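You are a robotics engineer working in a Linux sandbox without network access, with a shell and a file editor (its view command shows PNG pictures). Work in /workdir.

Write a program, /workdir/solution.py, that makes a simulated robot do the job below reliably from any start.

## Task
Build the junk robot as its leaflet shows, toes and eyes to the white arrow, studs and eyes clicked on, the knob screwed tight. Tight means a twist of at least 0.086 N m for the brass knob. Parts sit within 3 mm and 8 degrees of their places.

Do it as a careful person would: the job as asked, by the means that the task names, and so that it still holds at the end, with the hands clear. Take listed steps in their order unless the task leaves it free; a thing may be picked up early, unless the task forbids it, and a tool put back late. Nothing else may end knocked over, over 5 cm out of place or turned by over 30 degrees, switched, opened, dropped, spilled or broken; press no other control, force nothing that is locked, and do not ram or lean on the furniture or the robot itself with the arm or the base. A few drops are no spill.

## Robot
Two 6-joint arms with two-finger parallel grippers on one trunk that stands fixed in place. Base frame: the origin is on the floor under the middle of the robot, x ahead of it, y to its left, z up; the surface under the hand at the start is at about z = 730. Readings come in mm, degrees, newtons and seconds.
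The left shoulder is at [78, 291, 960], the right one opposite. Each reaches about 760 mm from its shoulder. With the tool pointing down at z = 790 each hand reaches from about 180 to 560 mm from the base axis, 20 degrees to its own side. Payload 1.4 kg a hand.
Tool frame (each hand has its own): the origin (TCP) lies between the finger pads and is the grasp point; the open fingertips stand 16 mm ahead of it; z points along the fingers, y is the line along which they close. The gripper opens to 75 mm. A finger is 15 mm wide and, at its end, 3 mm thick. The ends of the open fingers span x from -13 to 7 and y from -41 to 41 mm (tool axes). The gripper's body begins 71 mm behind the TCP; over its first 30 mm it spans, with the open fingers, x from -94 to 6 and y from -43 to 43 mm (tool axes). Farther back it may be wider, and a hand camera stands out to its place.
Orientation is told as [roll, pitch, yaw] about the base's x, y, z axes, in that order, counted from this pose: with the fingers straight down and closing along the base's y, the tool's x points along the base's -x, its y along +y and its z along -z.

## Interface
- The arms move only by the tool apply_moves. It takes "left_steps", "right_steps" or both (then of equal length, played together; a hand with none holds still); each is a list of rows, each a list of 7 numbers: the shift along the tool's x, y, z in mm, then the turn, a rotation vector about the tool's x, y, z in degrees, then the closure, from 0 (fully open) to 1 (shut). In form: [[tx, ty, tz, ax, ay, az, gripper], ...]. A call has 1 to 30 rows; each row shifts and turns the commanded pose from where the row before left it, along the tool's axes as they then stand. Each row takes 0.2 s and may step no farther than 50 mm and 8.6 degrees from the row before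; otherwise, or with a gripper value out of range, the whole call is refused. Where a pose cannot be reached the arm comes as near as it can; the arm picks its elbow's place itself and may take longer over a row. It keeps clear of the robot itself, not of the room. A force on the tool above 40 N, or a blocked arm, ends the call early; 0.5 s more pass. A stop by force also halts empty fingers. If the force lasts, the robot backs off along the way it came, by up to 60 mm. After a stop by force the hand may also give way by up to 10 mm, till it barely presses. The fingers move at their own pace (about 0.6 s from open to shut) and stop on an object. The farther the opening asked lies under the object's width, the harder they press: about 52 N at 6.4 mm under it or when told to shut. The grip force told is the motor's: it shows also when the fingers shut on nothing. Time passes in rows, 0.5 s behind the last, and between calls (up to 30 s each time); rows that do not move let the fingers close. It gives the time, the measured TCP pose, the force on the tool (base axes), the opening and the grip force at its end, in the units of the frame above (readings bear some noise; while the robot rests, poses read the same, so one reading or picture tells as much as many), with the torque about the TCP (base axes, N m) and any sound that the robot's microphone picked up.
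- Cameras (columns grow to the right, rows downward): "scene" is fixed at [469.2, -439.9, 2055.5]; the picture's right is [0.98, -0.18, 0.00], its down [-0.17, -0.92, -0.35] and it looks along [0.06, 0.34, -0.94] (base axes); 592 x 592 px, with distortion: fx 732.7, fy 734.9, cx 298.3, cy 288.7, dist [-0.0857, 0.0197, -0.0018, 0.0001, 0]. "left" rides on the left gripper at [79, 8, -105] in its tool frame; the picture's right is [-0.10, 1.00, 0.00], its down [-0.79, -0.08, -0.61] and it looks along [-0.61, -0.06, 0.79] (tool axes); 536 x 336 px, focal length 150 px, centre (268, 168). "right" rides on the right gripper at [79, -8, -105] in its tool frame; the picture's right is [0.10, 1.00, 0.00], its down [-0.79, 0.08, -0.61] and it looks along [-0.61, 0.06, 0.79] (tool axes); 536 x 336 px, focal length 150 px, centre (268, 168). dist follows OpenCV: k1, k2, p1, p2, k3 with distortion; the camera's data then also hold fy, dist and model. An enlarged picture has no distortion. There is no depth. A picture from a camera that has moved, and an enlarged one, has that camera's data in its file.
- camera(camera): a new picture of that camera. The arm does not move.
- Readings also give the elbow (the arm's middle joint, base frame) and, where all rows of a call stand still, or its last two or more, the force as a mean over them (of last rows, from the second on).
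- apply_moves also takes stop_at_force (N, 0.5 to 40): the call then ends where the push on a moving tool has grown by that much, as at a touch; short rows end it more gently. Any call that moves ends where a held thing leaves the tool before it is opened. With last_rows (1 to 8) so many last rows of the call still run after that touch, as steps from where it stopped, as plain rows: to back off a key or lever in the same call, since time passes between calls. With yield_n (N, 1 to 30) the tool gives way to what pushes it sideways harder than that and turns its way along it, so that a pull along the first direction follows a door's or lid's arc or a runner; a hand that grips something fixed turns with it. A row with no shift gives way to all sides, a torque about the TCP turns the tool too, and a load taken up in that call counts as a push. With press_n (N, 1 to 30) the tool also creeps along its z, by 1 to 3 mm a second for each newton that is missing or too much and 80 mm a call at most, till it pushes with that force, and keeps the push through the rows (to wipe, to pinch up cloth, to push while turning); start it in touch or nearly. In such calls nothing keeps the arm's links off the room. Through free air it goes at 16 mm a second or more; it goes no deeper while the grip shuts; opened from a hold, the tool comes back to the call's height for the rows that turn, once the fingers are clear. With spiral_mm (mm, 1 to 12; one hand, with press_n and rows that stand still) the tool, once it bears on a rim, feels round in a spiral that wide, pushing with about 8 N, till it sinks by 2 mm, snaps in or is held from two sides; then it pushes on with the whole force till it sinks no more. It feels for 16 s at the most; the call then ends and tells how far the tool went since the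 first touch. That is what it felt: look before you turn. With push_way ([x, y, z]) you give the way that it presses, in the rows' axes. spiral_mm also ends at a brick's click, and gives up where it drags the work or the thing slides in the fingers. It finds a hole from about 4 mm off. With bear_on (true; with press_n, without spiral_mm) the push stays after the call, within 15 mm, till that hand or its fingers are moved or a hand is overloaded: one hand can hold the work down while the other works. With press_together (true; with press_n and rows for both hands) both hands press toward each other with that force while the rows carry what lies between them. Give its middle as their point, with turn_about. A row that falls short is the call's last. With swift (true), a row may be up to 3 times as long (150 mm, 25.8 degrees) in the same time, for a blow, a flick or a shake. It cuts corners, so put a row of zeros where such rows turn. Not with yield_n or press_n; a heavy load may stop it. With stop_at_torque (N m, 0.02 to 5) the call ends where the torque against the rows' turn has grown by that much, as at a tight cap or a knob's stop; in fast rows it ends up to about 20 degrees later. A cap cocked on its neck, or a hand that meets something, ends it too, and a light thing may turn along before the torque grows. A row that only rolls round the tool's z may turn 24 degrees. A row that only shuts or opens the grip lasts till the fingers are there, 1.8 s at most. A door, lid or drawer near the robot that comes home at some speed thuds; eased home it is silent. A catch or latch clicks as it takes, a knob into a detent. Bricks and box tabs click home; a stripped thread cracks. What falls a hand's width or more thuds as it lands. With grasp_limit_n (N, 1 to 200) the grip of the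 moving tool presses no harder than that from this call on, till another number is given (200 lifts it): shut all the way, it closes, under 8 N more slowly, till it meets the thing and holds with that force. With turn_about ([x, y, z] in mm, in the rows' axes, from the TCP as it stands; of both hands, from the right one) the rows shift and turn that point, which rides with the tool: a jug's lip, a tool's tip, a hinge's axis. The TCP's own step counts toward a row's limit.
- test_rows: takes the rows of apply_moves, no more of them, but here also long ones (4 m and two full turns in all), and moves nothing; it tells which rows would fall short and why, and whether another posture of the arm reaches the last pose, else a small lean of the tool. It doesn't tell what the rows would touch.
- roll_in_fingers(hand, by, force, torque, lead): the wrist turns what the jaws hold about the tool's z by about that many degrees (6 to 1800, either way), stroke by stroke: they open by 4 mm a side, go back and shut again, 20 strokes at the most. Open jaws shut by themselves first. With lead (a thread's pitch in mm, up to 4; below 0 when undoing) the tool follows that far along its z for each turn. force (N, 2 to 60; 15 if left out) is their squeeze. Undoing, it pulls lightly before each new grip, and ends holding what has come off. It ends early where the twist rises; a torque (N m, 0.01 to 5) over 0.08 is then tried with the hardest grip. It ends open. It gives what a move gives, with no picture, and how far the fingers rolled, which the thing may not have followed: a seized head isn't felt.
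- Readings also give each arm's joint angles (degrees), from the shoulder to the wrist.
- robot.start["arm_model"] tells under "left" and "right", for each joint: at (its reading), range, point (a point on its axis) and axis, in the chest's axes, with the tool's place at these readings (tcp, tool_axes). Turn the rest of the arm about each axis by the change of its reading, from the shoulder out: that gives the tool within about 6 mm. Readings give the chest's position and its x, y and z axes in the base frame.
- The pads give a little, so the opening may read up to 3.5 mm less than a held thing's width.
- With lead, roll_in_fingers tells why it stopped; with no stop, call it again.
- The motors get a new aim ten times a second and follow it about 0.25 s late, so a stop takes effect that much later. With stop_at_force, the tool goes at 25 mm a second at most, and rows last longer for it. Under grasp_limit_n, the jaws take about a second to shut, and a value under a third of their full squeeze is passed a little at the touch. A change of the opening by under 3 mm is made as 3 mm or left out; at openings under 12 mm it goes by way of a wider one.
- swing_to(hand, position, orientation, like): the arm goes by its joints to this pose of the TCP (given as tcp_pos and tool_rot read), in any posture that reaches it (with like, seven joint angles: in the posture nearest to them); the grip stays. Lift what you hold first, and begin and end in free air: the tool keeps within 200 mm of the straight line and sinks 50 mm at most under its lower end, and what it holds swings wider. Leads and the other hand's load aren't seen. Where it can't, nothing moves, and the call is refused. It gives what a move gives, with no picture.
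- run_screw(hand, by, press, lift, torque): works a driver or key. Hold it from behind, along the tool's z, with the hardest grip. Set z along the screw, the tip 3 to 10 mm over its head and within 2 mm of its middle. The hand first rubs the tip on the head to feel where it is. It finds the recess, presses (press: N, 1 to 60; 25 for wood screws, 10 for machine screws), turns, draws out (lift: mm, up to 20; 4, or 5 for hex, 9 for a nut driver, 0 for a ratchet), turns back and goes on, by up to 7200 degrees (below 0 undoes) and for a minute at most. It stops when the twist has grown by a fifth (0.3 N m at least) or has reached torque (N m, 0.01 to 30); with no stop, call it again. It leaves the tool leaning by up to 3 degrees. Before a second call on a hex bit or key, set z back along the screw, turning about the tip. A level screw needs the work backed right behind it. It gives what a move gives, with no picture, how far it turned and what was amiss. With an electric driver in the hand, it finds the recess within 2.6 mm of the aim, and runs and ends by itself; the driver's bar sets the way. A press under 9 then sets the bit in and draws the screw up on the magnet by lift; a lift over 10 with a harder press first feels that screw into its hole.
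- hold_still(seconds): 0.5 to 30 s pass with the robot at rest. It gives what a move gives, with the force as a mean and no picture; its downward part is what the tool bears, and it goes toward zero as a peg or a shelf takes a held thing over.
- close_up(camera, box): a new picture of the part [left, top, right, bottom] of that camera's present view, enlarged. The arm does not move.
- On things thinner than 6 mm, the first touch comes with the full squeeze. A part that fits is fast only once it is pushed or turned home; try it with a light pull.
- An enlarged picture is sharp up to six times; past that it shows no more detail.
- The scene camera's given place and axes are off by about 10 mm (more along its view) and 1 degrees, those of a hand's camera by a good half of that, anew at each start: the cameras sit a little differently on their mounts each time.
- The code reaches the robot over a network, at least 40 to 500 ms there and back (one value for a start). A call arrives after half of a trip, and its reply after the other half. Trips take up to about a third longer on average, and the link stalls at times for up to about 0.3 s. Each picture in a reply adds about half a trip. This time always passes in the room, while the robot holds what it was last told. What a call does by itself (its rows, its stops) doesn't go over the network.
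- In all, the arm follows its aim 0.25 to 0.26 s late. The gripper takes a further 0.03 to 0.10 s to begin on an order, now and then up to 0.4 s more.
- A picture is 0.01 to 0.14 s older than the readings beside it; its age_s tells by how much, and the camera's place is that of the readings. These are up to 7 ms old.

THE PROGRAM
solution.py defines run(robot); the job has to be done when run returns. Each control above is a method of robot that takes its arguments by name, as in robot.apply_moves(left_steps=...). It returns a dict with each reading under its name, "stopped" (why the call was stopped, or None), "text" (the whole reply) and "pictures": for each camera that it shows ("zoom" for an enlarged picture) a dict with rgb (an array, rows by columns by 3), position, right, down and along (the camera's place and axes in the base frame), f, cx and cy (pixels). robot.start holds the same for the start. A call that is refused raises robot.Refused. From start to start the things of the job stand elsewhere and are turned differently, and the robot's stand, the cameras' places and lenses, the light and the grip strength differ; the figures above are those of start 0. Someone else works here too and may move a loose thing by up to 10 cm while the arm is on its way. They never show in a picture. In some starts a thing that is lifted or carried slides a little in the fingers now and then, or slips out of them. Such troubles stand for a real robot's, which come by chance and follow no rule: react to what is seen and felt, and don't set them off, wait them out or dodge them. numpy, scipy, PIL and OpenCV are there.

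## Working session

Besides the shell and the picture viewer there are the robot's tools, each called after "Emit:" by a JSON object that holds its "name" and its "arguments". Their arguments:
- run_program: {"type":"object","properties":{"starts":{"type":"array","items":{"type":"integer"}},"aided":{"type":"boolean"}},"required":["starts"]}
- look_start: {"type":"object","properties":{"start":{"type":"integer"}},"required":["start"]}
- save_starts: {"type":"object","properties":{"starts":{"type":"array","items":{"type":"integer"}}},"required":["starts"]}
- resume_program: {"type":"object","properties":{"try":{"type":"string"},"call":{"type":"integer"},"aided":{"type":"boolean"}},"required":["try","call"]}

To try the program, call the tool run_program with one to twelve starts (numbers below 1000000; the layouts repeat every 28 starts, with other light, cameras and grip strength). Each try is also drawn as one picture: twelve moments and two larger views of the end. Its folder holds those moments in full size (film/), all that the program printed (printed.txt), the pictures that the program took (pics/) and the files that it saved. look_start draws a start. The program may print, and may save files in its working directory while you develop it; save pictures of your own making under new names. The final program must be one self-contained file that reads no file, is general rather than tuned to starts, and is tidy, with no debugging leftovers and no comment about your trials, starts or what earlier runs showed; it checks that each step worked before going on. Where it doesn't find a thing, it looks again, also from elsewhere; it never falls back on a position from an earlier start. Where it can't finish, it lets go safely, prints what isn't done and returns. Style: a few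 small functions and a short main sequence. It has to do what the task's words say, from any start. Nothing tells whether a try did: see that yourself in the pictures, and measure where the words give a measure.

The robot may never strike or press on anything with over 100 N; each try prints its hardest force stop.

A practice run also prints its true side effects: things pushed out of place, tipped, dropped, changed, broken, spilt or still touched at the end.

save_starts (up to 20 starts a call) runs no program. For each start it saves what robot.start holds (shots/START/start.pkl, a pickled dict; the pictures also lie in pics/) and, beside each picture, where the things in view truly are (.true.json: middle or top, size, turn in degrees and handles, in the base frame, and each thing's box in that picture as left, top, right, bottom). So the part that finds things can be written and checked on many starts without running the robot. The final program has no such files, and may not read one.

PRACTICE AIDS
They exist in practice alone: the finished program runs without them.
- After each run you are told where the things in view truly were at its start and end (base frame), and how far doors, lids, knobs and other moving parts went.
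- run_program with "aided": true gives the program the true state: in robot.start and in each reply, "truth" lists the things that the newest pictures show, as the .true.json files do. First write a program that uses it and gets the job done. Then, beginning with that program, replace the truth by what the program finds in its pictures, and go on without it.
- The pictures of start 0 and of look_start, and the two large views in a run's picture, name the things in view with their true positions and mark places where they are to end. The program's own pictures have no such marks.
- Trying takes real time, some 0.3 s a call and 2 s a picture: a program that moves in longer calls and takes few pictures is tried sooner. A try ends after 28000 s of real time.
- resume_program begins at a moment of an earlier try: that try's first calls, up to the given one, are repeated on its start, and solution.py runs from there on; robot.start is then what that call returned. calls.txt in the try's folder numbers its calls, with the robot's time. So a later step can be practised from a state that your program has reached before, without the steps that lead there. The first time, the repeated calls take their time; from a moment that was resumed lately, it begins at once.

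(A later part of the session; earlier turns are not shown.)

Emit:
{"name": "run_program", "arguments": {"starts": [224,226,227,228,229,230,231,233,235,236,237,264]}}

```text
start 224: the program ran to its end; ended at 2935 s after 1671 calls; force stops 0; side effects: none; picture: runs/042_start224/film.png
truly, at the start (base frame, mm): iron stand middle [527.0, 32.0, 791.0], turned -45.0 degrees; copper shoe middle [354.0, 74.0, 748.0], turned 114.0 degrees; red cotton reel middle [620.0, -73.0, 758.0], turned -46.0 degrees; china bead middle [343.0, -118.0, 737.0], turned -143.0 degrees; copper shoe middle [319.0, -8.0, 748.0], turned -26.0 degrees; red cotton reel middle [400.0, -66.0, 758.0], turned 38.0 degrees; china bead middle [450.0, -124.0, 749.0], turned -87.0 degrees; tea tin middle [414.0, 258.0, 824.0], turned 136.0 degrees; spring arm middle [553.0, -69.0, 748.0], turned 131.0 degrees; spring arm middle [739.0, -52.0, 748.0], turned -161.0 degrees; red cog middle [395.0, 45.0, 748.0], turned 138.0 degrees; collar cog middle [426.0, 122.0, 748.0], turned -45.0 degrees; spice tin middle [660.0, 7.0, 760.0], turned -45.0 degrees; bell dome middle [370.0, 175.0, 753.0], turned -45.0 degrees; blue bead middle [482.0, 124.0, 749.0], turned -31.0 degrees; shoulder stud middle [269.0, 78.0, 748.0], turned -45.0 degrees
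truly, at the end (base frame, mm): iron stand middle [508.0, 40.0, 791.0], turned -49.0 degrees; copper shoe middle [512.0, 18.0, 764.0], turned -47.0 degrees; red cotton reel middle [521.0, 25.0, 786.0], turned -36.0 degrees; china bead middle [495.0, 54.0, 809.0], turned -115.0 degrees; copper shoe middle [487.0, 47.0, 764.0], turned -50.0 degrees; red cotton reel middle [495.0, 54.0, 786.0], turned 47.0 degrees; china bead middle [521.0, 26.0, 809.0], turned -74.0 degrees; tea tin middle [502.0, 36.0, 898.0], turned -50.0 degrees; spring arm middle [535.0, 7.0, 831.0], turned 40.0 degrees; spring arm middle [480.0, 73.0, 831.0], turned -140.0 degrees; red cog middle [486.0, 22.0, 857.0], turned 130.0 degrees; collar cog middle [508.0, 40.0, 892.0], turned -49.0 degrees; spice tin middle [506.0, 38.0, 916.0], turned -51.0 degrees; bell dome middle [508.0, 40.0, 945.0], turned -65.0 degrees; blue bead middle [508.0, 40.0, 963.0], turned -23.0 degrees; shoulder stud middle [526.0, 18.0, 892.0], turned -96.0 degrees
#1124 left arm would pass its limits
done 27 cpu 300 real 5553 MB 225

start 226: the program ran to its end; ended at 3151 s after 1610 calls; force stops 0; side effects: none; picture: runs/042_start226/film.png
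truly, at the start (base frame, mm): iron stand middle [440.0, 114.0, 791.0], turned -46.0 degrees; copper shoe middle [432.0, -111.0, 748.0], turned 57.0 degrees; red cotton reel middle [327.0, 185.0, 758.0], turned 108.0 degrees; china bead middle [353.0, -54.0, 749.0], turned -89.0 degrees; copper shoe middle [311.0, -20.0, 748.0], turned -83.0 degrees; red cotton reel middle [462.0, -166.0, 758.0], turned 57.0 degrees; china bead middle [354.0, 35.0, 749.0], turned -70.0 degrees; tea tin middle [369.0, 293.0, 824.0], turned -46.0 degrees; spring arm middle [607.0, 14.0, 748.0], turned -45.0 degrees; spring arm middle [629.0, -60.0, 743.0], turned -8.0 degrees; red cog middle [326.0, 72.0, 748.0], turned -139.0 degrees; collar cog middle [452.0, -8.0, 748.0], turned 58.0 degrees; spice tin middle [572.0, 87.0, 760.0], turned -46.0 degrees; bell dome middle [285.0, 260.0, 753.0], turned -46.0 degrees; blue bead middle [259.0, 15.0, 749.0], turned 68.0 degrees; shoulder stud middle [236.0, 175.0, 748.0], turned 104.0 degrees
truly, at the end (base frame, mm): iron stand middle [435.0, 108.0, 791.0], turned -48.0 degrees; copper shoe middle [440.0, 87.0, 764.0], turned -47.0 degrees; red cotton reel middle [422.0, 122.0, 786.0], turned 104.0 degrees; china bead middle [448.0, 94.0, 809.0], turned -62.0 degrees; copper shoe middle [414.0, 115.0, 764.0], turned -48.0 degrees; red cotton reel middle [448.0, 94.0, 786.0], turned 83.0 degrees; china bead middle [422.0, 122.0, 809.0], turned -29.0 degrees; tea tin middle [430.0, 103.0, 898.0], turned -50.0 degrees; spring arm middle [408.0, 141.0, 831.0], turned -140.0 degrees; spring arm middle [463.0, 75.0, 831.0], turned 40.0 degrees; red cog middle [414.0, 90.0, 857.0], turned 130.0 degrees; collar cog middle [436.0, 108.0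, 892.0], turned 41.0 degrees; spice tin middle [433.0, 106.0, 916.0], turned -52.0 degrees; bell dome middle [436.0, 108.0, 945.0], turned -23.0 degrees; blue bead middle [436.0, 108.0, 963.0], turned 101.0 degrees; shoulder stud middle [417.0, 130.0, 892.0], turned -141.0 degrees
#159 stopped in row 9 (left hand): held thing left to; #847 stopped in row 7 (right hand): held thing left t
done 27 cpu 327 real 5276 MB 274

start 227: the program ran to its end; ended at 2999 s after 1680 calls; force stops 0; side effects: none; picture: runs/042_start227/film.png
truly, at the start (base frame, mm): iron stand middle [491.0, 138.0, 791.0], turned -45.0 degrees; copper shoe middle [484.0, -109.0, 748.0], turned -10.0 degrees; red cotton reel middle [542.0, 37.0, 758.0], turned 165.0 degrees; china bead middle [401.0, 241.0, 749.0], turned 151.0 degrees; copper shoe middle [361.0, 72.0, 748.0], turned -30.0 degrees; red cotton reel middle [290.0, 65.0, 758.0], turned -160.0 degrees; china bead middle [634.0, -1.0, 749.0], turned -121.0 degrees; tea tin middle [417.0, 315.0, 824.0], turned -45.0 degrees; spring arm middle [596.0, -68.0, 748.0], turned -12.0 degrees; spring arm middle [737.0, 19.0, 744.0], turned -98.0 degrees; red cog middle [284.0, 197.0, 748.0], turned 137.0 degrees; collar cog middle [586.0, 202.0, 748.0], turned 95.0 degrees; spice tin middle [625.0, 113.0, 760.0], turned -45.0 degrees; bell dome middle [334.0, 281.0, 753.0], turned -45.0 degrees; blue bead middle [515.0, 269.0, 749.0], turned -37.0 degrees; shoulder stud middle [233.0, 184.0, 748.0], turned -45.0 degrees
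truly, at the end (base frame, mm): iron stand middle [476.0, 145.0, 791.0], turned -38.0 degrees; copper shoe middle [485.0, 125.0, 764.0], turned -37.0 degrees; red cotton reel middle [492.0, 133.0, 786.0], turned 174.0 degrees; china bead middle [461.0, 157.0, 809.0], turned 155.0 degrees; copper shoe middle [454.0, 148.0, 764.0], turned -39.0 degrees; red cotton reel middle [461.0, 157.0, 786.0], turned -139.0 degrees; china bead middle [492.0, 133.0, 809.0], turned -96.0 degrees; tea tin middle [472.0, 139.0, 898.0], turned -40.0 degrees; spring arm middle [510.0, 117.0, 831.0], turned 50.0 degrees; spring arm middle [443.0, 172.0, 831.0], turned -130.0 degrees; red cog middle [459.0, 123.0, 857.0], turned 140.0 degrees; collar cog middle [477.0, 145.0, 892.0], turned 83.0 degrees; spice tin middle [474.0, 142.0, 916.0], turned -40.0 degrees; bell dome middle [477.0, 145.0, 945.0], turned -71.0 degrees; blue bead middle [477.0, 145.0, 963.0], turned -61.0 degrees; shoulder stud middle [499.0, 126.0, 892.0], turned -146.0 degrees

done 27 cpu 370 real 6037 MB 272

start 228: the program ran to its end; ended at 4989 s after 2369 calls; force stops 0; side effects: figure eye0 on the floor; picture: runs/042_start228/film.png
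truly, at the start (base frame, mm): iron stand middle [437.0, 185.0, 791.0], turned -132.0 degrees; copper shoe middle [416.0, -75.0, 747.0], turned 129.0 degrees; red cotton reel middle [262.0, 177.0, 758.0], turned -144.0 degrees; china bead middle [355.0, 119.0, 749.0], turned 2.0 degrees; copper shoe middle [437.0, -5.0, 748.0], turned 80.0 degrees; red cotton reel middle [294.0, 75.0, 758.0], turned -126.0 degrees; china bead middle [578.0, 39.0, 749.0], turned -60.0 degrees; tea tin middle [382.0, 351.0, 824.0], turned -45.0 degrees; spring arm middle [649.0, 3.0, 744.0], turned -82.0 degrees; spring arm middle [525.0, 94.0, 748.0], turned -130.0 degrees; red cog middle [459.0, 66.0, 748.0], turned -134.0 degrees; collar cog middle [356.0, 264.0, 748.0], turned -45.0 degrees; spice tin middle [589.0, 148.0, 760.0], turned -45.0 degrees; bell dome middle [299.0, 316.0, 753.0], turned -45.0 degrees; blue bead middle [268.0, 243.0, 749.0], turned -134.0 degrees; shoulder stud middle [198.0, 219.0, 748.0], turned -45.0 degrees
truly, at the end (base frame, mm): iron stand middle [441.0, 178.0, 791.0], turned -114.0 degrees; copper shoe middle [423.0, 165.0, 764.0], turned -115.0 degrees; red cotton reel middle [433.0, 161.0, 786.0], turned -109.0 degrees; china bead middle [449.0, 195.0, 809.0], turned 38.0 degrees; copper shoe middle [439.0, 200.0, 764.0], turned -115.0 degrees; red cotton reel middle [449.0, 195.0, 786.0], turned -71.0 degrees; china bead middle [433.0, 160.0, 809.0], turned -26.0 degrees; tea tin middle [435.0, 181.0, 898.0], turned -116.0 degrees; spring arm middle [422.0, 140.0, 831.0], turned -26.0 degrees; spring arm middle [460.0, 217.0, 831.0], turned 154.0 degrees; red cog middle [415.0, 191.0, 857.0], turned -116.0 degrees; collar cog middle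 [441.0, 178.0, 892.0], turned -85.0 degrees; spice tin middle [437.0, 180.0, 916.0], turned -117.0 degrees; bell dome middle [441.0, 178.0, 945.0], turned -29.0 degrees; blue bead middle [441.0, 178.0, 963.0], turned -103.0 degrees; shoulder stud middle [454.0, 204.0, 892.0], turned 123.0 degrees
#858 spring arm does not lie as expected; #1290 eye has slipped; #1364 eye has slipped; #1533 eye does not show on its peg; #1870 eye does not show on its peg; #1964 eye does not show on its peg; #1995 GAVE UP eye
done 26 cpu 594 real 7547 MB 266

start 229: the program ran to its end; ended at 3319 s after 1998 calls; force stops 0; side effects: none; picture: runs/042_start229/film.png
truly, at the start (base frame, mm): iron stand middle [436.0, 101.0, 791.0], turned -5.0 degrees; copper shoe middle [312.0, 159.0, 748.0], turned -158.0 degrees; red cotton reel middle [342.0, 194.0, 758.0], turned 137.0 degrees; china bead middle [324.0, -68.0, 741.0], turned -45.0 degrees; copper shoe middle [368.0, -9.0, 748.0], turned 136.0 degrees; red cotton reel middle [409.0, -40.0, 758.0], turned -137.0 degrees; china bead middle [593.0, -78.0, 749.0], turned 72.0 degrees; tea tin middle [382.0, 280.0, 824.0], turned -45.0 degrees; spring arm middle [544.0, -158.0, 747.0], turned 81.0 degrees; spring arm middle [660.0, 35.0, 748.0], turned 145.0 degrees; red cog middle [242.0, 47.0, 748.0], turned 126.0 degrees; collar cog middle [567.0, -17.0, 748.0], turned 41.0 degrees; spice tin middle [589.0, 77.0, 760.0], turned -45.0 degrees; bell dome middle [299.0, 245.0, 753.0], turned -45.0 degrees; blue bead middle [474.0, -29.0, 749.0], turned 151.0 degrees; shoulder stud middle [247.0, 115.0, 748.0], turned -70.0 degrees
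truly, at the end (base frame, mm): iron stand middle [443.0, 110.0, 791.0], turned -47.0 degrees; copper shoe middle [422.0, 116.0, 764.0], turned -48.0 degrees; red cotton reel middle [430.0, 124.0, 786.0], turned 90.0 degrees; china bead middle [456.0, 96.0, 809.0], turned -21.0 degrees; copper shoe middle [448.0, 89.0, 764.0], turned -46.0 degrees; red cotton reel middle [456.0, 97.0, 786.0], turned -159.0 degrees; china bead middle [430.0, 124.0, 809.0], turned 59.0 degrees; tea tin middle [438.0, 105.0, 898.0], turned -48.0 degrees; spring arm middle [472.0, 78.0, 831.0], turned 42.0 degrees; spring arm middle [415.0, 142.0, 831.0], turned -138.0 degrees; red cog middle [422.0, 91.0, 857.0], turned 132.0 degrees; collar cog middle [443.0, 110.0, 892.0], turned 29.0 degrees; spice tin middle [440.0, 108.0, 916.0], turned -49.0 degrees; bell dome middle [443.0, 110.0, 945.0], turned -36.0 degrees; blue bead middle [443.0, 110.0, 963.0], turned 148.0 degrees; shoulder stud middle [424.0, 132.0, 892.0], turned 164.0 degrees
#817 no free way for left arm; #912 spring arm does not lie as expected; #1000 right arm would pass its limits; #1269 left arm would pass its limits
done 27 cpu 475 real 5649 MB 317

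start 230: the program ran to its end; ended at 5065 s after 2630 calls; force stops 0; side effects: figure eye0 is still touched; picture: runs/042_start230/film.png
truly, at the start (base frame, mm): iron stand middle [530.0, 196.0, 791.0], turned -151.0 degrees; copper shoe middle [397.0, 58.0, 748.0], turned -166.0 degrees; red cotton reel middle [320.0, 112.0, 758.0], turned 98.0 degrees; china bead middle [450.0, 37.0, 749.0], turned 55.0 degrees; copper shoe middle [510.0, -66.0, 748.0], turned 90.0 degrees; red cotton reel middle [681.0, 16.0, 758.0], turned 174.0 degrees; china bead middle [433.0, -15.0, 749.0], turned 163.0 degrees; tea tin middle [453.0, 351.0, 824.0], turned -45.0 degrees; spring arm middle [703.0, 98.0, 748.0], turned -45.0 degrees; spring arm middle [739.0, 29.0, 745.0], turned -129.0 degrees; red cog middle [424.0, 105.0, 748.0], turned -44.0 degrees; collar cog middle [359.0, 221.0, 748.0], turned -97.0 degrees; spice tin middle [660.0, 148.0, 760.0], turned -45.0 degrees; bell dome middle [370.0, 316.0, 753.0], turned -45.0 degrees; blue bead middle [339.0, 270.0, 749.0], turned -151.0 degrees; shoulder stud middle [383.0, 175.0, 748.0], turned 148.0 degrees
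truly, at the end (base frame, mm): iron stand middle [495.0, 197.0, 791.0], turned -114.0 degrees; copper shoe middle [493.0, 219.0, 764.0], turned -115.0 degrees; red cotton reel middle [503.0, 215.0, 786.0], turned 143.0 degrees; china bead middle [503.0, 214.0, 809.0], turned 117.0 degrees; copper shoe middle [477.0, 184.0, 764.0], turned -114.0 degrees; red cotton reel middle [487.0, 179.0, 786.0], turned -153.0 degrees; china bead middle [487.0, 179.0, 809.0], turned 154.0 degrees; tea tin middle [488.0, 200.0, 898.0], turned -116.0 degrees; spring arm middle [514.0, 236.0, 831.0], turned 154.0 degrees; spring arm middle [476.0, 158.0, 831.0], turned -26.0 degrees; red cog middle [469.0, 209.0, 857.0], turned 64.0 degrees; collar cog middle [495.0, 197.0, 892.0], turned -81.0 degrees; spice tin middle [492.0, 199.0, 916.0], turned -117.0 degrees; bell dome middle [495.0, 197.0, 945.0], turned -74.0 degrees; blue bead middle [495.0, 197.0, 963.0], turned -163.0 degrees; shoulder stud middle [507.0, 223.0, 892.0], turned -28.0 degrees
#800 shoulder stud does not lie as expected; #1342 eye does not show on its peg; #1445 eye does not show on its peg; #1546 eye does not show on its peg; #1647 eye does not show on its peg; #1751 eye does not show on its peg; #1852 eye does not show on its peg; #1952 eye does not show on its peg; #1983 GAVE UP eye
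done 26 cpu 616 real 8314 MB 293

start 231: the program ran to its end; ended at 3193 s after 1599 calls; force stops 0; side effects: none; picture: runs/042_start231/film.png
truly, at the start (base frame, mm): iron stand middle [439.0, 117.0, 791.0], turned -45.0 degrees; copper shoe middle [313.0, -51.0, 744.0], turned -100.0 degrees; red cotton reel middle [302.0, 105.0, 758.0], turned 166.0 degrees; china bead middle [304.0, 25.0, 749.0], turned -3.0 degrees; copper shoe middle [508.0, 204.0, 748.0], turned 138.0 degrees; red cotton reel middle [515.0, -55.0, 758.0], turned 93.0 degrees; china bead middle [366.0, 181.0, 749.0], turned -134.0 degrees; tea tin middle [364.0, 294.0, 824.0], turned -45.0 degrees; spring arm middle [521.0, 24.0, 748.0], turned 140.0 degrees; spring arm middle [617.0, -65.0, 743.0], turned -28.0 degrees; red cog middle [300.0, 179.0, 748.0], turned -48.0 degrees; collar cog middle [335.0, 64.0, 748.0], turned 15.0 degrees; spice tin middle [572.0, 93.0, 760.0], turned -45.0 degrees; bell dome middle [281.0, 259.0, 753.0], turned -45.0 degrees; blue bead middle [339.0, 151.0, 749.0], turned -114.0 degrees; shoulder stud middle [462.0, 242.0, 748.0], turned 126.0 degrees
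truly, at the end (base frame, mm): iron stand middle [433.0, 114.0, 791.0], turned -40.0 degrees; copper shoe middle [412.0, 117.0, 764.0], turned -39.0 degrees; red cotton reel middle [419.0, 126.0, 786.0], turned 149.0 degrees; china bead middle [418.0, 126.0, 809.0], turned 40.0 degrees; copper shoe middle [441.0, 93.0, 764.0], turned -38.0 degrees; red cotton reel middle [448.0, 101.0, 786.0], turned 116.0 degrees; china bead middle [448.0, 101.0, 809.0], turned -156.0 degrees; tea tin middle [429.0, 108.0, 898.0], turned -41.0 degrees; spring arm middle [401.0, 142.0, 831.0], turned -131.0 degrees; spring arm middle [466.0, 85.0, 831.0], turned 49.0 degrees; red cog middle [415.0, 92.0, 857.0], turned 139.0 degrees; collar cog middle [434.0, 113.0, 892.0], turned -5.0 degrees; spice tin middle [432.0, 110.0, 916.0], turned -39.0 degrees; bell dome middle [434.0, 113.0, 945.0], turned -14.0 degrees; blue bead middle [434.0, 113.0, 963.0], turned -143.0 degrees; shoulder stud middle [412.0, 132.0, 892.0], turned -114.0 degrees
#978 no collar cog is in sight
done 27 cpu 368 real 5065 MB 266

start 233: the program ran to its end; ended at 3731 s after 2988 calls; force stops 0; side effects: none; picture: runs/042_start233/film.png
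truly, at the start (base frame, mm): iron stand middle [444.0, 118.0, 791.0], turned -44.0 degrees; copper shoe middle [233.0, 34.0, 745.0], turned -37.0 degrees; red cotton reel middle [392.0, 197.0, 758.0], turned -131.0 degrees; china bead middle [226.0, 135.0, 749.0], turned 162.0 degrees; copper shoe middle [499.0, -132.0, 748.0], turned 91.0 degrees; red cotton reel middle [342.0, -115.0, 743.0], turned 136.0 degrees; china bead middle [298.0, 143.0, 749.0], turned -46.0 degrees; tea tin middle [366.0, 294.0, 824.0], turned -44.0 degrees; spring arm middle [430.0, -45.0, 748.0], turned -21.0 degrees; spring arm middle [659.0, 23.0, 748.0], turned 143.0 degrees; red cog middle [508.0, 21.0, 748.0], turned -23.0 degrees; collar cog middle [313.0, 207.0, 748.0], turned -20.0 degrees; spice tin middle [578.0, 95.0, 760.0], turned -44.0 degrees; bell dome middle [284.0, 258.0, 753.0], turned -44.0 degrees; blue bead middle [273.0, 12.0, 749.0], turned -75.0 degrees; shoulder stud middle [264.0, 104.0, 748.0], turned 163.0 degrees
truly, at the end (base frame, mm): iron stand middle [444.0, 118.0, 791.0], turned -44.0 degrees; copper shoe middle [233.0, 34.0, 745.0], turned -37.0 degrees; red cotton reel middle [399.0, 176.0, 758.0], turned -134.0 degrees; china bead middle [226.0, 135.0, 749.0], turned 162.0 degrees; copper shoe middle [499.0, -132.0, 748.0], turned 91.0 degrees; red cotton reel middle [342.0, -115.0, 743.0], turned 136.0 degrees; china bead middle [298.0, 143.0, 749.0], turned -46.0 degrees; tea tin middle [368.0, 219.0, 824.0], turned -26.0 degrees; spring arm middle [430.0, -45.0, 748.0], turned -21.0 degrees; spring arm middle [659.0, 23.0, 748.0], turned 143.0 degrees; red cog middle [508.0, 21.0, 748.0], turned -23.0 degrees; collar cog middle [313.0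, 207.0, 748.0], turned -20.0 degrees; spice tin middle [578.0, 95.0, 760.0], turned -44.0 degrees; bell dome middle [284.0, 258.0, 753.0], turned -44.0 degrees; blue bead middle [273.0, 12.0, 749.0], turned -75.0 degrees; shoulder stud middle [264.0, 104.0, 748.0], turned 163.0 degrees
ft camera does not find board; #1318 left camera does not find board; #1537 left camera does not find board; #1799 left camera does not find board; #2047 left camera does not find board; #2292 left camera does not find board; #2542 left camera does not find board; #2744 left camera does not find board; #2988 left camera does not find board; Traceback (most recent call last):
  File "/workdir/dev/main.py", line 2638, in persist
    raise Trouble("too many mishaps")
main.Trouble: too many mishaps

done 0 cpu 394 real 3100 MB 185

start 235: the program ran to its end; ended at 4187 s after 1877 calls; force stops 0; side effects: none; picture: runs/042_start235/film.png
truly, at the start (base frame, mm): iron stand middle [423.0, 135.0, 791.0], turned -44.0 degrees; copper shoe middle [240.0, 19.0, 742.0], turned 43.0 degrees; red cotton reel middle [284.0, 95.0, 758.0], turned -124.0 degrees; china bead middle [315.0, -24.0, 749.0], turned -62.0 degrees; copper shoe middle [552.0, -73.0, 748.0], turned 147.0 degrees; red cotton reel middle [494.0, 9.0, 758.0], turned -102.0 degrees; china bead middle [512.0, -129.0, 749.0], turned 15.0 degrees; tea tin middle [359.0, 290.0, 824.0], turned 131.0 degrees; spring arm middle [600.0, 62.0, 748.0], turned -44.0 degrees; spring arm middle [614.0, -18.0, 748.0], turned -60.0 degrees; red cog middle [429.0, -4.0, 748.0], turned -47.0 degrees; collar cog middle [508.0, 213.0, 748.0], turned -155.0 degrees; spice tin middle [556.0, 112.0, 760.0],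 turned -44.0 degrees; bell dome middle [263.0, 275.0, 753.0], turned -44.0 degrees; blue bead middle [206.0, 190.0, 749.0], turned 73.0 degrees; shoulder stud middle [228.0, 92.0, 748.0], turned -126.0 degrees
truly, at the end (base frame, mm): iron stand middle [433.0, 124.0, 791.0], turned 47.0 degrees; copper shoe middle [454.0, 130.0, 764.0], turned 47.0 degrees; red cotton reel middle [421.0, 110.0, 786.0], turned -16.0 degrees; china bead middle [421.0, 110.0, 809.0], turned 49.0 degrees; copper shoe middle [429.0, 103.0, 764.0], turned 48.0 degrees; red cotton reel middle [446.0, 138.0, 786.0], turned 2.0 degrees; china bead middle [446.0, 138.0, 809.0], turned 134.0 degrees; tea tin middle [438.0, 119.0, 898.0], turned 45.0 degrees; spring arm middle [403.0, 93.0, 831.0], turned -45.0 degrees; spring arm middle [464.0, 155.0, 831.0], turned 135.0 degrees; red cog middle [454.0, 103.0, 857.0], turned -135.0 degrees; collar cog middle [433.0, 123.0, 892.0], turned -161.0 degrees; spice tin middle [436.0, 121.0, 916.0], turned 45.0 degrees; bell dome middle [433.0, 123.0, 945.0], turned -1.0 degrees; blue bead middle [433.0, 124.0, 963.0], turned -141.0 degrees; shoulder stud middle [413.0, 103.0, 892.0], turned 113.0 degrees
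#276 left arm falls short; #299 left arm falls short; #767 shoulder stud has been moved; #962 no free way for right arm
done 27 cpu 513 real 7052 MB 230

start 236: the program ran to its end; ended at 3417 s after 1821 calls; force stops 0; side effects: none; picture: runs/042_start236/film.png
truly, at the start (base frame, mm): iron stand middle [473.0, 153.0, 791.0], turned 56.0 degrees; copper shoe middle [352.0, -75.0, 748.0], turned -143.0 degrees; red cotton reel middle [422.0, 49.0, 758.0], turned -31.0 degrees; china bead middle [366.0, 98.0, 749.0], turned -169.0 degrees; copper shoe middle [320.0, 15.0, 748.0], turned -79.0 degrees; red cotton reel middle [586.0, -6.0, 758.0], turned 39.0 degrees; china bead middle [488.0, -91.0, 749.0], turned 148.0 degrees; tea tin middle [350.0, 340.0, 824.0], turned 118.0 degrees; spring arm middle [645.0, -51.0, 746.0], turned 92.0 degrees; spring arm middle [723.0, 7.0, 736.0], turned 142.0 degrees; red cog middle [549.0, 33.0, 748.0], turned 121.0 degrees; collar cog middle [280.0, 82.0, 748.0], turned -72.0 degrees; spice tin middle [589.0, 77.0, 760.0], turned -45.0 degrees; bell dome middle [299.0, 245.0, 753.0], turned -45.0 degrees; blue bead middle [240.0, 43.0, 749.0], turned -83.0 degrees; shoulder stud middle [252.0, 185.0, 748.0], turned -145.0 degrees
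truly, at the end (base frame, mm): iron stand middle [472.0, 158.0, 791.0], turned -118.0 degrees; copper shoe middle [453.0, 146.0, 764.0], turned -119.0 degrees; red cotton reel middle [480.0, 175.0, 786.0], turned -178.0 degrees; china bead middle [480.0, 175.0, 809.0], turned 29.0 degrees; copper shoe middle [470.0, 180.0, 764.0], turned -115.0 degrees; red cotton reel middle [463.0, 141.0, 786.0], turned -134.0 degrees; china bead middle [463.0, 141.0, 809.0], turned 1.0 degrees; tea tin middle [466.0, 162.0, 898.0], turned -120.0 degrees; spring arm middle [493.0, 196.0, 831.0], turned 150.0 degrees; spring arm middle [450.0, 121.0, 831.0], turned -30.0 degrees; red cog middle [447.0, 173.0, 857.0], turned -119.0 degrees; collar cog middle [472.0, 159.0, 892.0], turned 2.0 degrees; spice tin middle [469.0, 160.0, 916.0], turned -120.0 degrees; bell dome middle [472.0, 158.0, 945.0], turned -14.0 degrees; blue bead middle [472.0, 158.0, 963.0], turned -41.0 degrees; shoulder stud middle [486.0, 184.0, 892.0], turned -54.0 degrees
#1312 eye has slipped; #1410 no free way for right arm
done 27 cpu 414 real 5764 MB 257

start 237: the program ran to its end; ended at 3945 s after 1737 calls; force stops 1, the hardest at 43 N; side effects: none; picture: runs/042_start237/film.png
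truly, at the start (base frame, mm): iron stand middle [443.0, 182.0, 791.0], turned -46.0 degrees; copper shoe middle [334.0, 97.0, 748.0], turned -171.0 degrees; red cotton reel middle [320.0, 162.0, 758.0], turned 149.0 degrees; china bead middle [400.0, 58.0, 749.0], turned -100.0 degrees; copper shoe middle [364.0, -32.0, 746.0], turned 155.0 degrees; red cotton reel middle [259.0, 95.0, 758.0], turned 63.0 degrees; china bead middle [509.0, -101.0, 749.0], turned -106.0 degrees; tea tin middle [373.0, 361.0, 824.0], turned -46.0 degrees; spring arm middle [623.0, 180.0, 748.0], turned -131.0 degrees; spring arm middle [634.0, 74.0, 748.0], turned 14.0 degrees; red cog middle [334.0, 280.0, 748.0], turned -18.0 degrees; collar cog middle [548.0, 239.0, 748.0], turned 133.0 degrees; spice tin middle [576.0, 154.0, 760.0], turned -46.0 degrees; bell dome middle [289.0, 328.0, 753.0], turned -46.0 degrees; blue bead middle [220.0, 262.0, 749.0], turned -177.0 degrees; shoulder stud middle [277.0, 230.0, 748.0], turned 20.0 degrees
truly, at the end (base frame, mm): iron stand middle [455.0, 186.0, 791.0], turned -113.0 degrees; copper shoe middle [453.0, 208.0, 764.0], turned -114.0 degrees; red cotton reel middle [463.0, 203.0, 786.0], turned 79.0 degrees; china bead middle [463.0, 204.0, 809.0], turned -108.0 degrees; copper shoe middle [438.0, 172.0, 764.0], turned -112.0 degrees; red cotton reel middle [448.0, 168.0, 786.0], turned 30.0 degrees; china bead middle [448.0, 168.0, 809.0], turned -150.0 degrees; tea tin middle [449.0, 189.0, 898.0], turned -115.0 degrees; spring arm middle [473.0, 225.0, 831.0], turned 155.0 degrees; spring arm middle [437.0, 147.0, 831.0], turned -25.0 degrees; red cog middle [430.0, 198.0, 857.0], turned -115.0 degrees; collar cog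 middle [456.0, 186.0, 892.0], turned -174.0 degrees; spice tin middle [453.0, 188.0, 916.0], turned -115.0 degrees; bell dome middle [455.0, 186.0, 945.0], turned -103.0 degrees; blue bead middle [456.0, 186.0, 963.0], turned -110.0 degrees; shoulder stud middle [468.0, 212.0, 892.0], turned 100.0 degrees
#633 shoulder stud is not between fingers; #741 stopped in row 2 (left hand): force on tool pass; #1292 right arm would pass its limits
done 27 cpu 394 real 6553 MB 289

start 264: the program ran to its end; ended at 3416 s after 1694 calls; force stops 0; side effects: none; picture: runs/042_start264/film.png
truly, at the start (base frame, mm): iron stand middle [473.0, 153.0, 791.0], turned 56.0 degrees; copper shoe middle [352.0, -75.0, 748.0], turned -143.0 degrees; red cotton reel middle [422.0, 49.0, 758.0], turned -31.0 degrees; china bead middle [366.0, 98.0, 749.0], turned -169.0 degrees; copper shoe middle [320.0, 15.0, 748.0], turned -79.0 degrees; red cotton reel middle [586.0, -6.0, 758.0], turned 39.0 degrees; china bead middle [488.0, -91.0, 749.0], turned 148.0 degrees; tea tin middle [350.0, 340.0, 824.0], turned 118.0 degrees; spring arm middle [645.0, -51.0, 746.0], turned 92.0 degrees; spring arm middle [723.0, 7.0, 736.0], turned 142.0 degrees; red cog middle [549.0, 33.0, 748.0], turned 121.0 degrees; collar cog middle [280.0, 82.0, 748.0], turned -72.0 degrees; spice tin middle [589.0, 77.0, 760.0], turned -45.0 degrees; bell dome middle [299.0, 245.0, 753.0], turned -45.0 degrees; blue bead middle [240.0, 43.0, 749.0], turned -83.0 degrees; shoulder stud middle [252.0, 185.0, 748.0], turned -145.0 degrees
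truly, at the end (base frame, mm): iron stand middle [476.0, 139.0, 791.0], turned -130.0 degrees; copper shoe middle [456.0, 132.0, 764.0], turned -131.0 degrees; red cotton reel middle [489.0, 154.0, 786.0], turned 165.0 degrees; china bead middle [489.0, 154.0, 809.0], turned 17.0 degrees; copper shoe middle [481.0, 161.0, 764.0], turned -133.0 degrees; red cotton reel middle [464.0, 124.0, 786.0], turned -154.0 degrees; china bead middle [464.0, 124.0, 809.0], turned -17.0 degrees; tea tin middle [471.0, 144.0, 898.0], turned -132.0 degrees; spring arm middle [448.0, 107.0, 831.0], turned -42.0 degrees; spring arm middle [506.0, 173.0, 831.0], turned 138.0 degrees; red cog middle [455.0, 158.0, 857.0], turned -132.0 degrees; collar cog middle [477.0, 139.0, 892.0], turned -15.0 degrees; spice tin middle [474.0, 142.0, 916.0], turned -131.0 degrees; bell dome middle [477.0, 139.0, 945.0], turned -29.0 degrees; blue bead middle [477.0, 139.0, 963.0], turned -28.0 degrees; shoulder stud middle [496.0, 161.0, 892.0], turned -54.0 degrees
#588 eye has slipped; #715 stopped in row 6 (left hand): held thing left to
done 27 cpu 377 real 5821 MB 272
```

```bash
cd /workdir/dev; head -60 ../runs/042_start233/log.txt | cut -c1-200; ls ../runs/042_start233/st | sort -n | head -50 | tr '\n' ' '
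```

```text
#0 board [1199, 1134]
#21 found collar cog 0.52 [343.44 238.29 748.1 ] 0.0 True
#21 found shoulder stud 0.44 [295.44 135.49 736.05] 0.0 False
#21 found bell dome 0.38 [314.11 288.44 753.1 ] 0.0 False
#21 found brass knob 0.37 [463.72 270.16 741.05] 0.0 False
#295 !! Trying again: the left camera does not find the board
#531 !! Trying again: the left camera does not find the board
#793 !! Trying again: the left camera does not find the board
#1070 !! Trying again: the left camera does not find the board
#1318 !! Trying again: the left camera does not find the board
#1537 !! Trying again: the left camera does not find the board
#1799 !! Trying again: the left camera does not find the board
#2047 !! Trying again: the left camera does not find the board
#2292 !! Trying again: the left camera does not find the board
#2542 !! Trying again: the left camera does not find the board
#2744 !! Trying again: the left camera does not find the board
#2988 !! Trying again: the left camera does not find the board
Traceback (most recent call last):
  File "/workdir/dev/lab.py", line 87, in whole
    else: cell=Cell(begin(robot));seats=cell.seats;get_ready(cell);ckpt(cell,seats)
                                                   ~~~~~~~~~^^^^^^
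  File "/workdir/dev/main.py", line 2619, in get_ready
    persist(cell, calibrate, arm)
    ~~~~~~~^^^^^^^^^^^^^^^^^^^^^^
  File "/workdir/dev/main.py", line 2638, in persist
    raise Trouble("too many mishaps")
main.Trouble: too many mishaps
3.pkl 5.pkl 8.pkl 10.pkl 15.pkl 16.pkl 17.pkl 18.pkl 19.pkl 20.pkl 21.pkl 25.pkl 27.pkl 29.pkl 31.pkl 33.pkl 35.pkl 37.pkl 39.pkl 41.pkl 43.pkl 45.pkl 47.pkl 49.pkl 51.pkl 53.pkl 55.pkl 57.pkl 59.pkl 61.pkl 63.pkl 65.pkl 67.pkl 69.pkl 71.pkl 73.pkl 75.pkl 77.pkl 79.pkl 81.pkl 83.pkl 85.pkl 87.pkl 89.pkl 91.pkl 93.pkl 95.pkl 97.pkl 99.pkl 101.pkl 
```

```bash
cd /workdir/dev; awk '/==== seat 14/{p=1} p' ../runs/042_start230/log.txt | head -120 | cut -c1-170
```

```text
#1182 ==== seat 14 eye
#1184   plan 1.52
#1184 take eye right lean 30.0 [555.88 -55.53 747.45]
#1189   sees 0.5 0.72 [ 0.65  0.3   0.   -0.   -0.    1.68]
#1189   marks [ 19.78 -14.85]
#1191   sees 0.46 0.64 [-0.4   0.03  0.   -0.   -0.    0.04]
#1191   marks [ 15.11 -11.21]
#1196   trim 4 [-0.1   0.41  0.57]
#1197   gap 17.8 19 [ 0.  -0.8 -0.1]
#1199   hold 0.41 [-2.09  0.22  2.92  0.62 -0.79 -0.12]
#1199   mounting 1.04 0
#1205   hold 0.53 [ 0.52  0.08 -0.7  -0.28  0.42  0.03]
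#1209   work 0.55 [ 1.39 -1.23 17.05] [-0.22 -0.6  -0.06] [-0.1  1.   0.8]
#1214   trim 5 [-0.58  0.41  0.27]
#1216   work 0.52 [-5.99 -0.48 14.64] [0.12 0.32 1.9 ] [ 0.  -1.9  0.4]
#1218   trim 2 [ 0.89 -0.92 -0.32]
#1220   work 0.51 [-5.65 -0.05 14.41] [0.1  0.26 1.55] [0.6 1.6 0.6]
#1220   trim 0 [ 1.14 -1.07  0.05]
#1223   work 0.45 [ 0.39  0.17 -3.17] [-0.01 -0.03 -0.37] [-0.3 -1.3 -0.9]
#1226   work 0.46 [ 0.4   0.23 -3.78] [ 0.    0.   -0.97] [-0.7 -2.1 -0.2]
#1229   work 0.41 [ 0.61  0.57 -5.01] [-0.48 -1.82 -5.38] [0.7 0.4 0.3]
#1229   lean 3.68
#1232   work 0.35 [ 0.19  0.33 -5.03] [-0.6  -2.27 -6.28] [0.4 0.2 0.4]
#1232   lean 3.04
#1235   work 0.34 [ 0.21 -0.05 -6.08] [-0.56 -1.8  -4.33] [ 0.1 -0.1 -0.2]
#1235   lean 1.85
#1238   work 0.37 [ 0.81  0.81 -4.68] [-0.57 -2.11 -7.16] [-0.5 -0.9  0.5]
#1238   lean 1.81
#1241   work 0.36 [ 0.4   0.64 -4.95] [-0.33 -1.18 -5.71] [-0.9 -3.2  0.1]
#1244 SOUND heard: thud, thud
#1250   sees 0.5 0.73 [0.09 0.04 0.02 0.1  0.01 0.4 ]
#1252   sees 0.63 0.63 [ 0.05  0.09 -0.15  0.02 -0.03  0.68]
#1254   trim 1 [ 0.18  0.21 -0.02]
#1255   pinch right 0.55 42.1
#1264   seat 0.02 [ 0.03 -0.04  2.49] [ 1.25  0.14 -0.08]
#1269   seat 0.04 [-0.12  0.06  3.22] [ 0.67 -0.23 -0.57]
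#1275   seat 0.02 [0.08 0.11 9.25] [-0.35  0.32  0.97]
#1342 !! Trying again: the eye does not show on its peg
#1361 turned iron stand [-1.13  0.93  0.   -0.   -0.   -1.57]
#1368   seat 0.07 [-0.07  0.02 -2.56] [ 0.73 -0.41 -0.25]
#1374   seat 0.05 [ 0.17 -0.21 -2.88] [ 0.34 -0.48 -0.42]
#1380   seat 0.02 [-0.1  -0.22  7.88] [ 0.14 -0.3  -0.16]
#1445 !! Trying again: the eye does not show on its peg
#1470   seat 0.07 [ 0.36  0.18 -0.6 ] [-0.13  0.38 -0.26]
#1477   seat 0.01 [-0.18  0.01  9.39] [ 0.3 -0.1  0.2]
#1482   seat 0.02 [-0.05 -0.04  9.49] [-0.01 -0.03  0.17]
#1546 !! Trying again: the eye does not show on its peg
#1563 turned iron stand [-1.37  1.33  0.   -0.   -0.   -0.97]
#1570   seat 0.01 [-0.04 -0.05  1.78] [ 0.09 -0.03 -0.18]
#1576   seat 0.02 [0.08 0.03 5.94] [-0.07  0.26  0.26]
#1581   seat 0.02 [-0.02  0.06  1.1 ] [ 0.17 -0.2   0.5 ]
#1647 !! Trying again: the eye does not show on its peg
#1673   seat 0.02 [ 0.04 -0.03  2.83] [ 0.11 -0.21  0.56]
#1679   seat 0.04 [0.02 0.24 6.08] [-1.18 -0.42 -0.25]
#1685   seat 0.01 [0.11 0.4  6.12] [-0.47  0.06  1.55]
#1701 turned spice tin [ 0.    0.    0.   -0.   -0.   -3.65]
#1751 !! Trying again: the eye does not show on its peg
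#1778   seat 0.01 [0.   0.   1.87] [0.01 0.1  0.03]
#1783   seat 0.01 [-0.18  0.15  4.32] [-0.11 -0.49 -0.56]
#1789   seat 0.01 [-0.05 -0.06  9.69] [ 0.03 -0.08  0.19]
#1852 !! Trying again: the eye does not show on its peg
#1876   seat 0.02 [-0.3  -0.03 -0.61] [-0.03 -0.71  0.48]
#1882   seat 0.02 [ 0.11 -0.14  1.82] [0.19 0.49 1.  ]
#1888   seat 0.03 [-0.33  0.17 -0.07] [ 0.1  -0.41  0.71]
#1952 !! Trying again: the eye does not show on its peg
#1978   seat 0.02 [-0.07 -0.4   1.28] [0.8  0.46 0.13]
#1983 !! GAVE UP eye
#1983 == ckpt clock 3670 cpu 457 real 4806
#1983 ==== seat 15 eye
#2000   plan 5.09
#2000 take eye right lean -157.5 [ 521.26 -154.49  735.45]
#2006   sees 0.42 0.63 [ 0.29  0.23 -0.   -0.    0.   -0.48]
#2006   marks [ 20.85 -16.12]
#2008   sees 0.37 0.59 [-0.09  0.4   0.    0.   -0.   -0.04]
#2008   marks [ 17.43 -12.91]
#2010   trim 1 [-1.02 -0.06 -0.44]
#2011   gap 17.8 19 [ 0.4 -0.2 -0.3]
#2013   hold 0.33 [ 0.04  0.16 -0.19  0.42  2.35 -0.03]
#2018   hold 0.44 [ 0.32 -0.14 -0.44  0.13  0.17 -0.08]
#2019   laid [ 3.82 -1.59  1.31  0.35 -0.51 -0.56] [0.3 1.  0.1]
#2036 gone eye [424.    30.51 752.05]
#2048   marks [15.46 -9.52]
#2048 found eye 0.48 [434.3   28.7  747.45] 180.0 False
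#2053 gone eye [434.3   28.7  747.45]
#2054   tried 49 [('eye', 0.25, 175), ('eye', 0.25, 175), ('eye', 0.24, 176), ('eye', 0.23, 176), ('eye', 0.23, 176), ('eye', 0.22, 179)]
#2054 examined eye 0.25 [435.31  27.26 743.94] [ 1.01 -1.44 -3.51]
#2056   marks [ 9.4  -3.47]
#2056 found eye 0.41 [458.21 101.54 747.45] 180.0 False
#2062   tried 30 [('eye', 0.52, 179), ('eye', 0.51, 179), ('eye', 0.51, 179), ('eye', 0.49, 177), ('eye', 0.49, 179), ('eye', 0.48, 177)]
#2062 examined eye 0.52 [458.71 101.75 745.93] [ 0.5   0.21 -1.52]
#2062   marks [ 38.89 -34.31]
#2062   plan 4.83
#2062 take eye right lean 150.0 [458.71 101.75 747.45]
#2070   sees 0.36 0.68 [-0.09  0.23 -0.    0.    0.    0.52]
#2070   marks [ 26.28 -21.69]
#2072   sees 0.36 0.69 [-0.62  0.68 -0.    0.    0.   -0.12]
#2072   marks [ 25.65 -21.3 ]
#2087   trim failed 13 [-0.32 -0.01 -0.92]
#2088   gap 17.6 19 [-1.  -0.8  0.5]
#2090   hold 0.58 [0.36 0.41 3.12 0.48 0.24 0.35]
#2095   hold 0.49 [ 0.75 -0.08 -1.51 -0.    0.13 -0.05]
#2096   laid [-0.26  1.01 -0.24  0.14 -0.32 -0.15] [-1.9 -1.1 -0.2]
#2120   tried 33 [('eye', 0.51, 88), ('eye', 0.51, 88), ('eye', 0.5, 88), ('eye', 0.5, 90), ('eye', 0.5, 88), ('eye', 0.5, 88)]
#2120 examined eye 0.51 [477.32 -45.44 751.87] [ 0.42 -7.39 -0.25]
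#2120   marks [ 29.58 -21.43]
#2120   plan 3.52
#2120 take eye left lean 82.5 [477.32 -45.44 751.87]
#2125   sees 0.53 0.67 [-0.24  0.5   0.62  0.33 -0.01 -0.44]
#2125   marks [12.97 -5.97]
#2127   sees 0.49 0.7 [-0.53 -0.24 -0.73  0.08 -0.17 -0.03]
#2127   marks [14.26 -6.64]
#2129   trim 1 [ 0.47 -0.89 -0.47]
#2130   gap 17.8 19 [ 4.1 -2.2 -0.3]
#2132   hold 0.36 [-0.26 -0.31 -0.96 -0.13 -0.07 -0.22]
#2137   hold 0.37 [-2.33 -0.17  2.85  0.17  4.27  0.23]
#2138   laid [-0.05 -1.25  0.12 -0.15  0.02 -0.49] [-0.8 -0.5 -0.3]
#2160   tried 13 [('eye', 0.63, 0), ('eye', 0.56, 0), ('eye', 0.55, 0), ('eye', 0.55, 0), ('eye', 0.53, 179), ('eye', 0.53, 179)]
#2160 examined eye 0.63 [438.91 366.69 747.22] [-0.4   2.35 -4.16]
#2160   marks [ 36.72 -30.74]
#2160   plan 3.05
```

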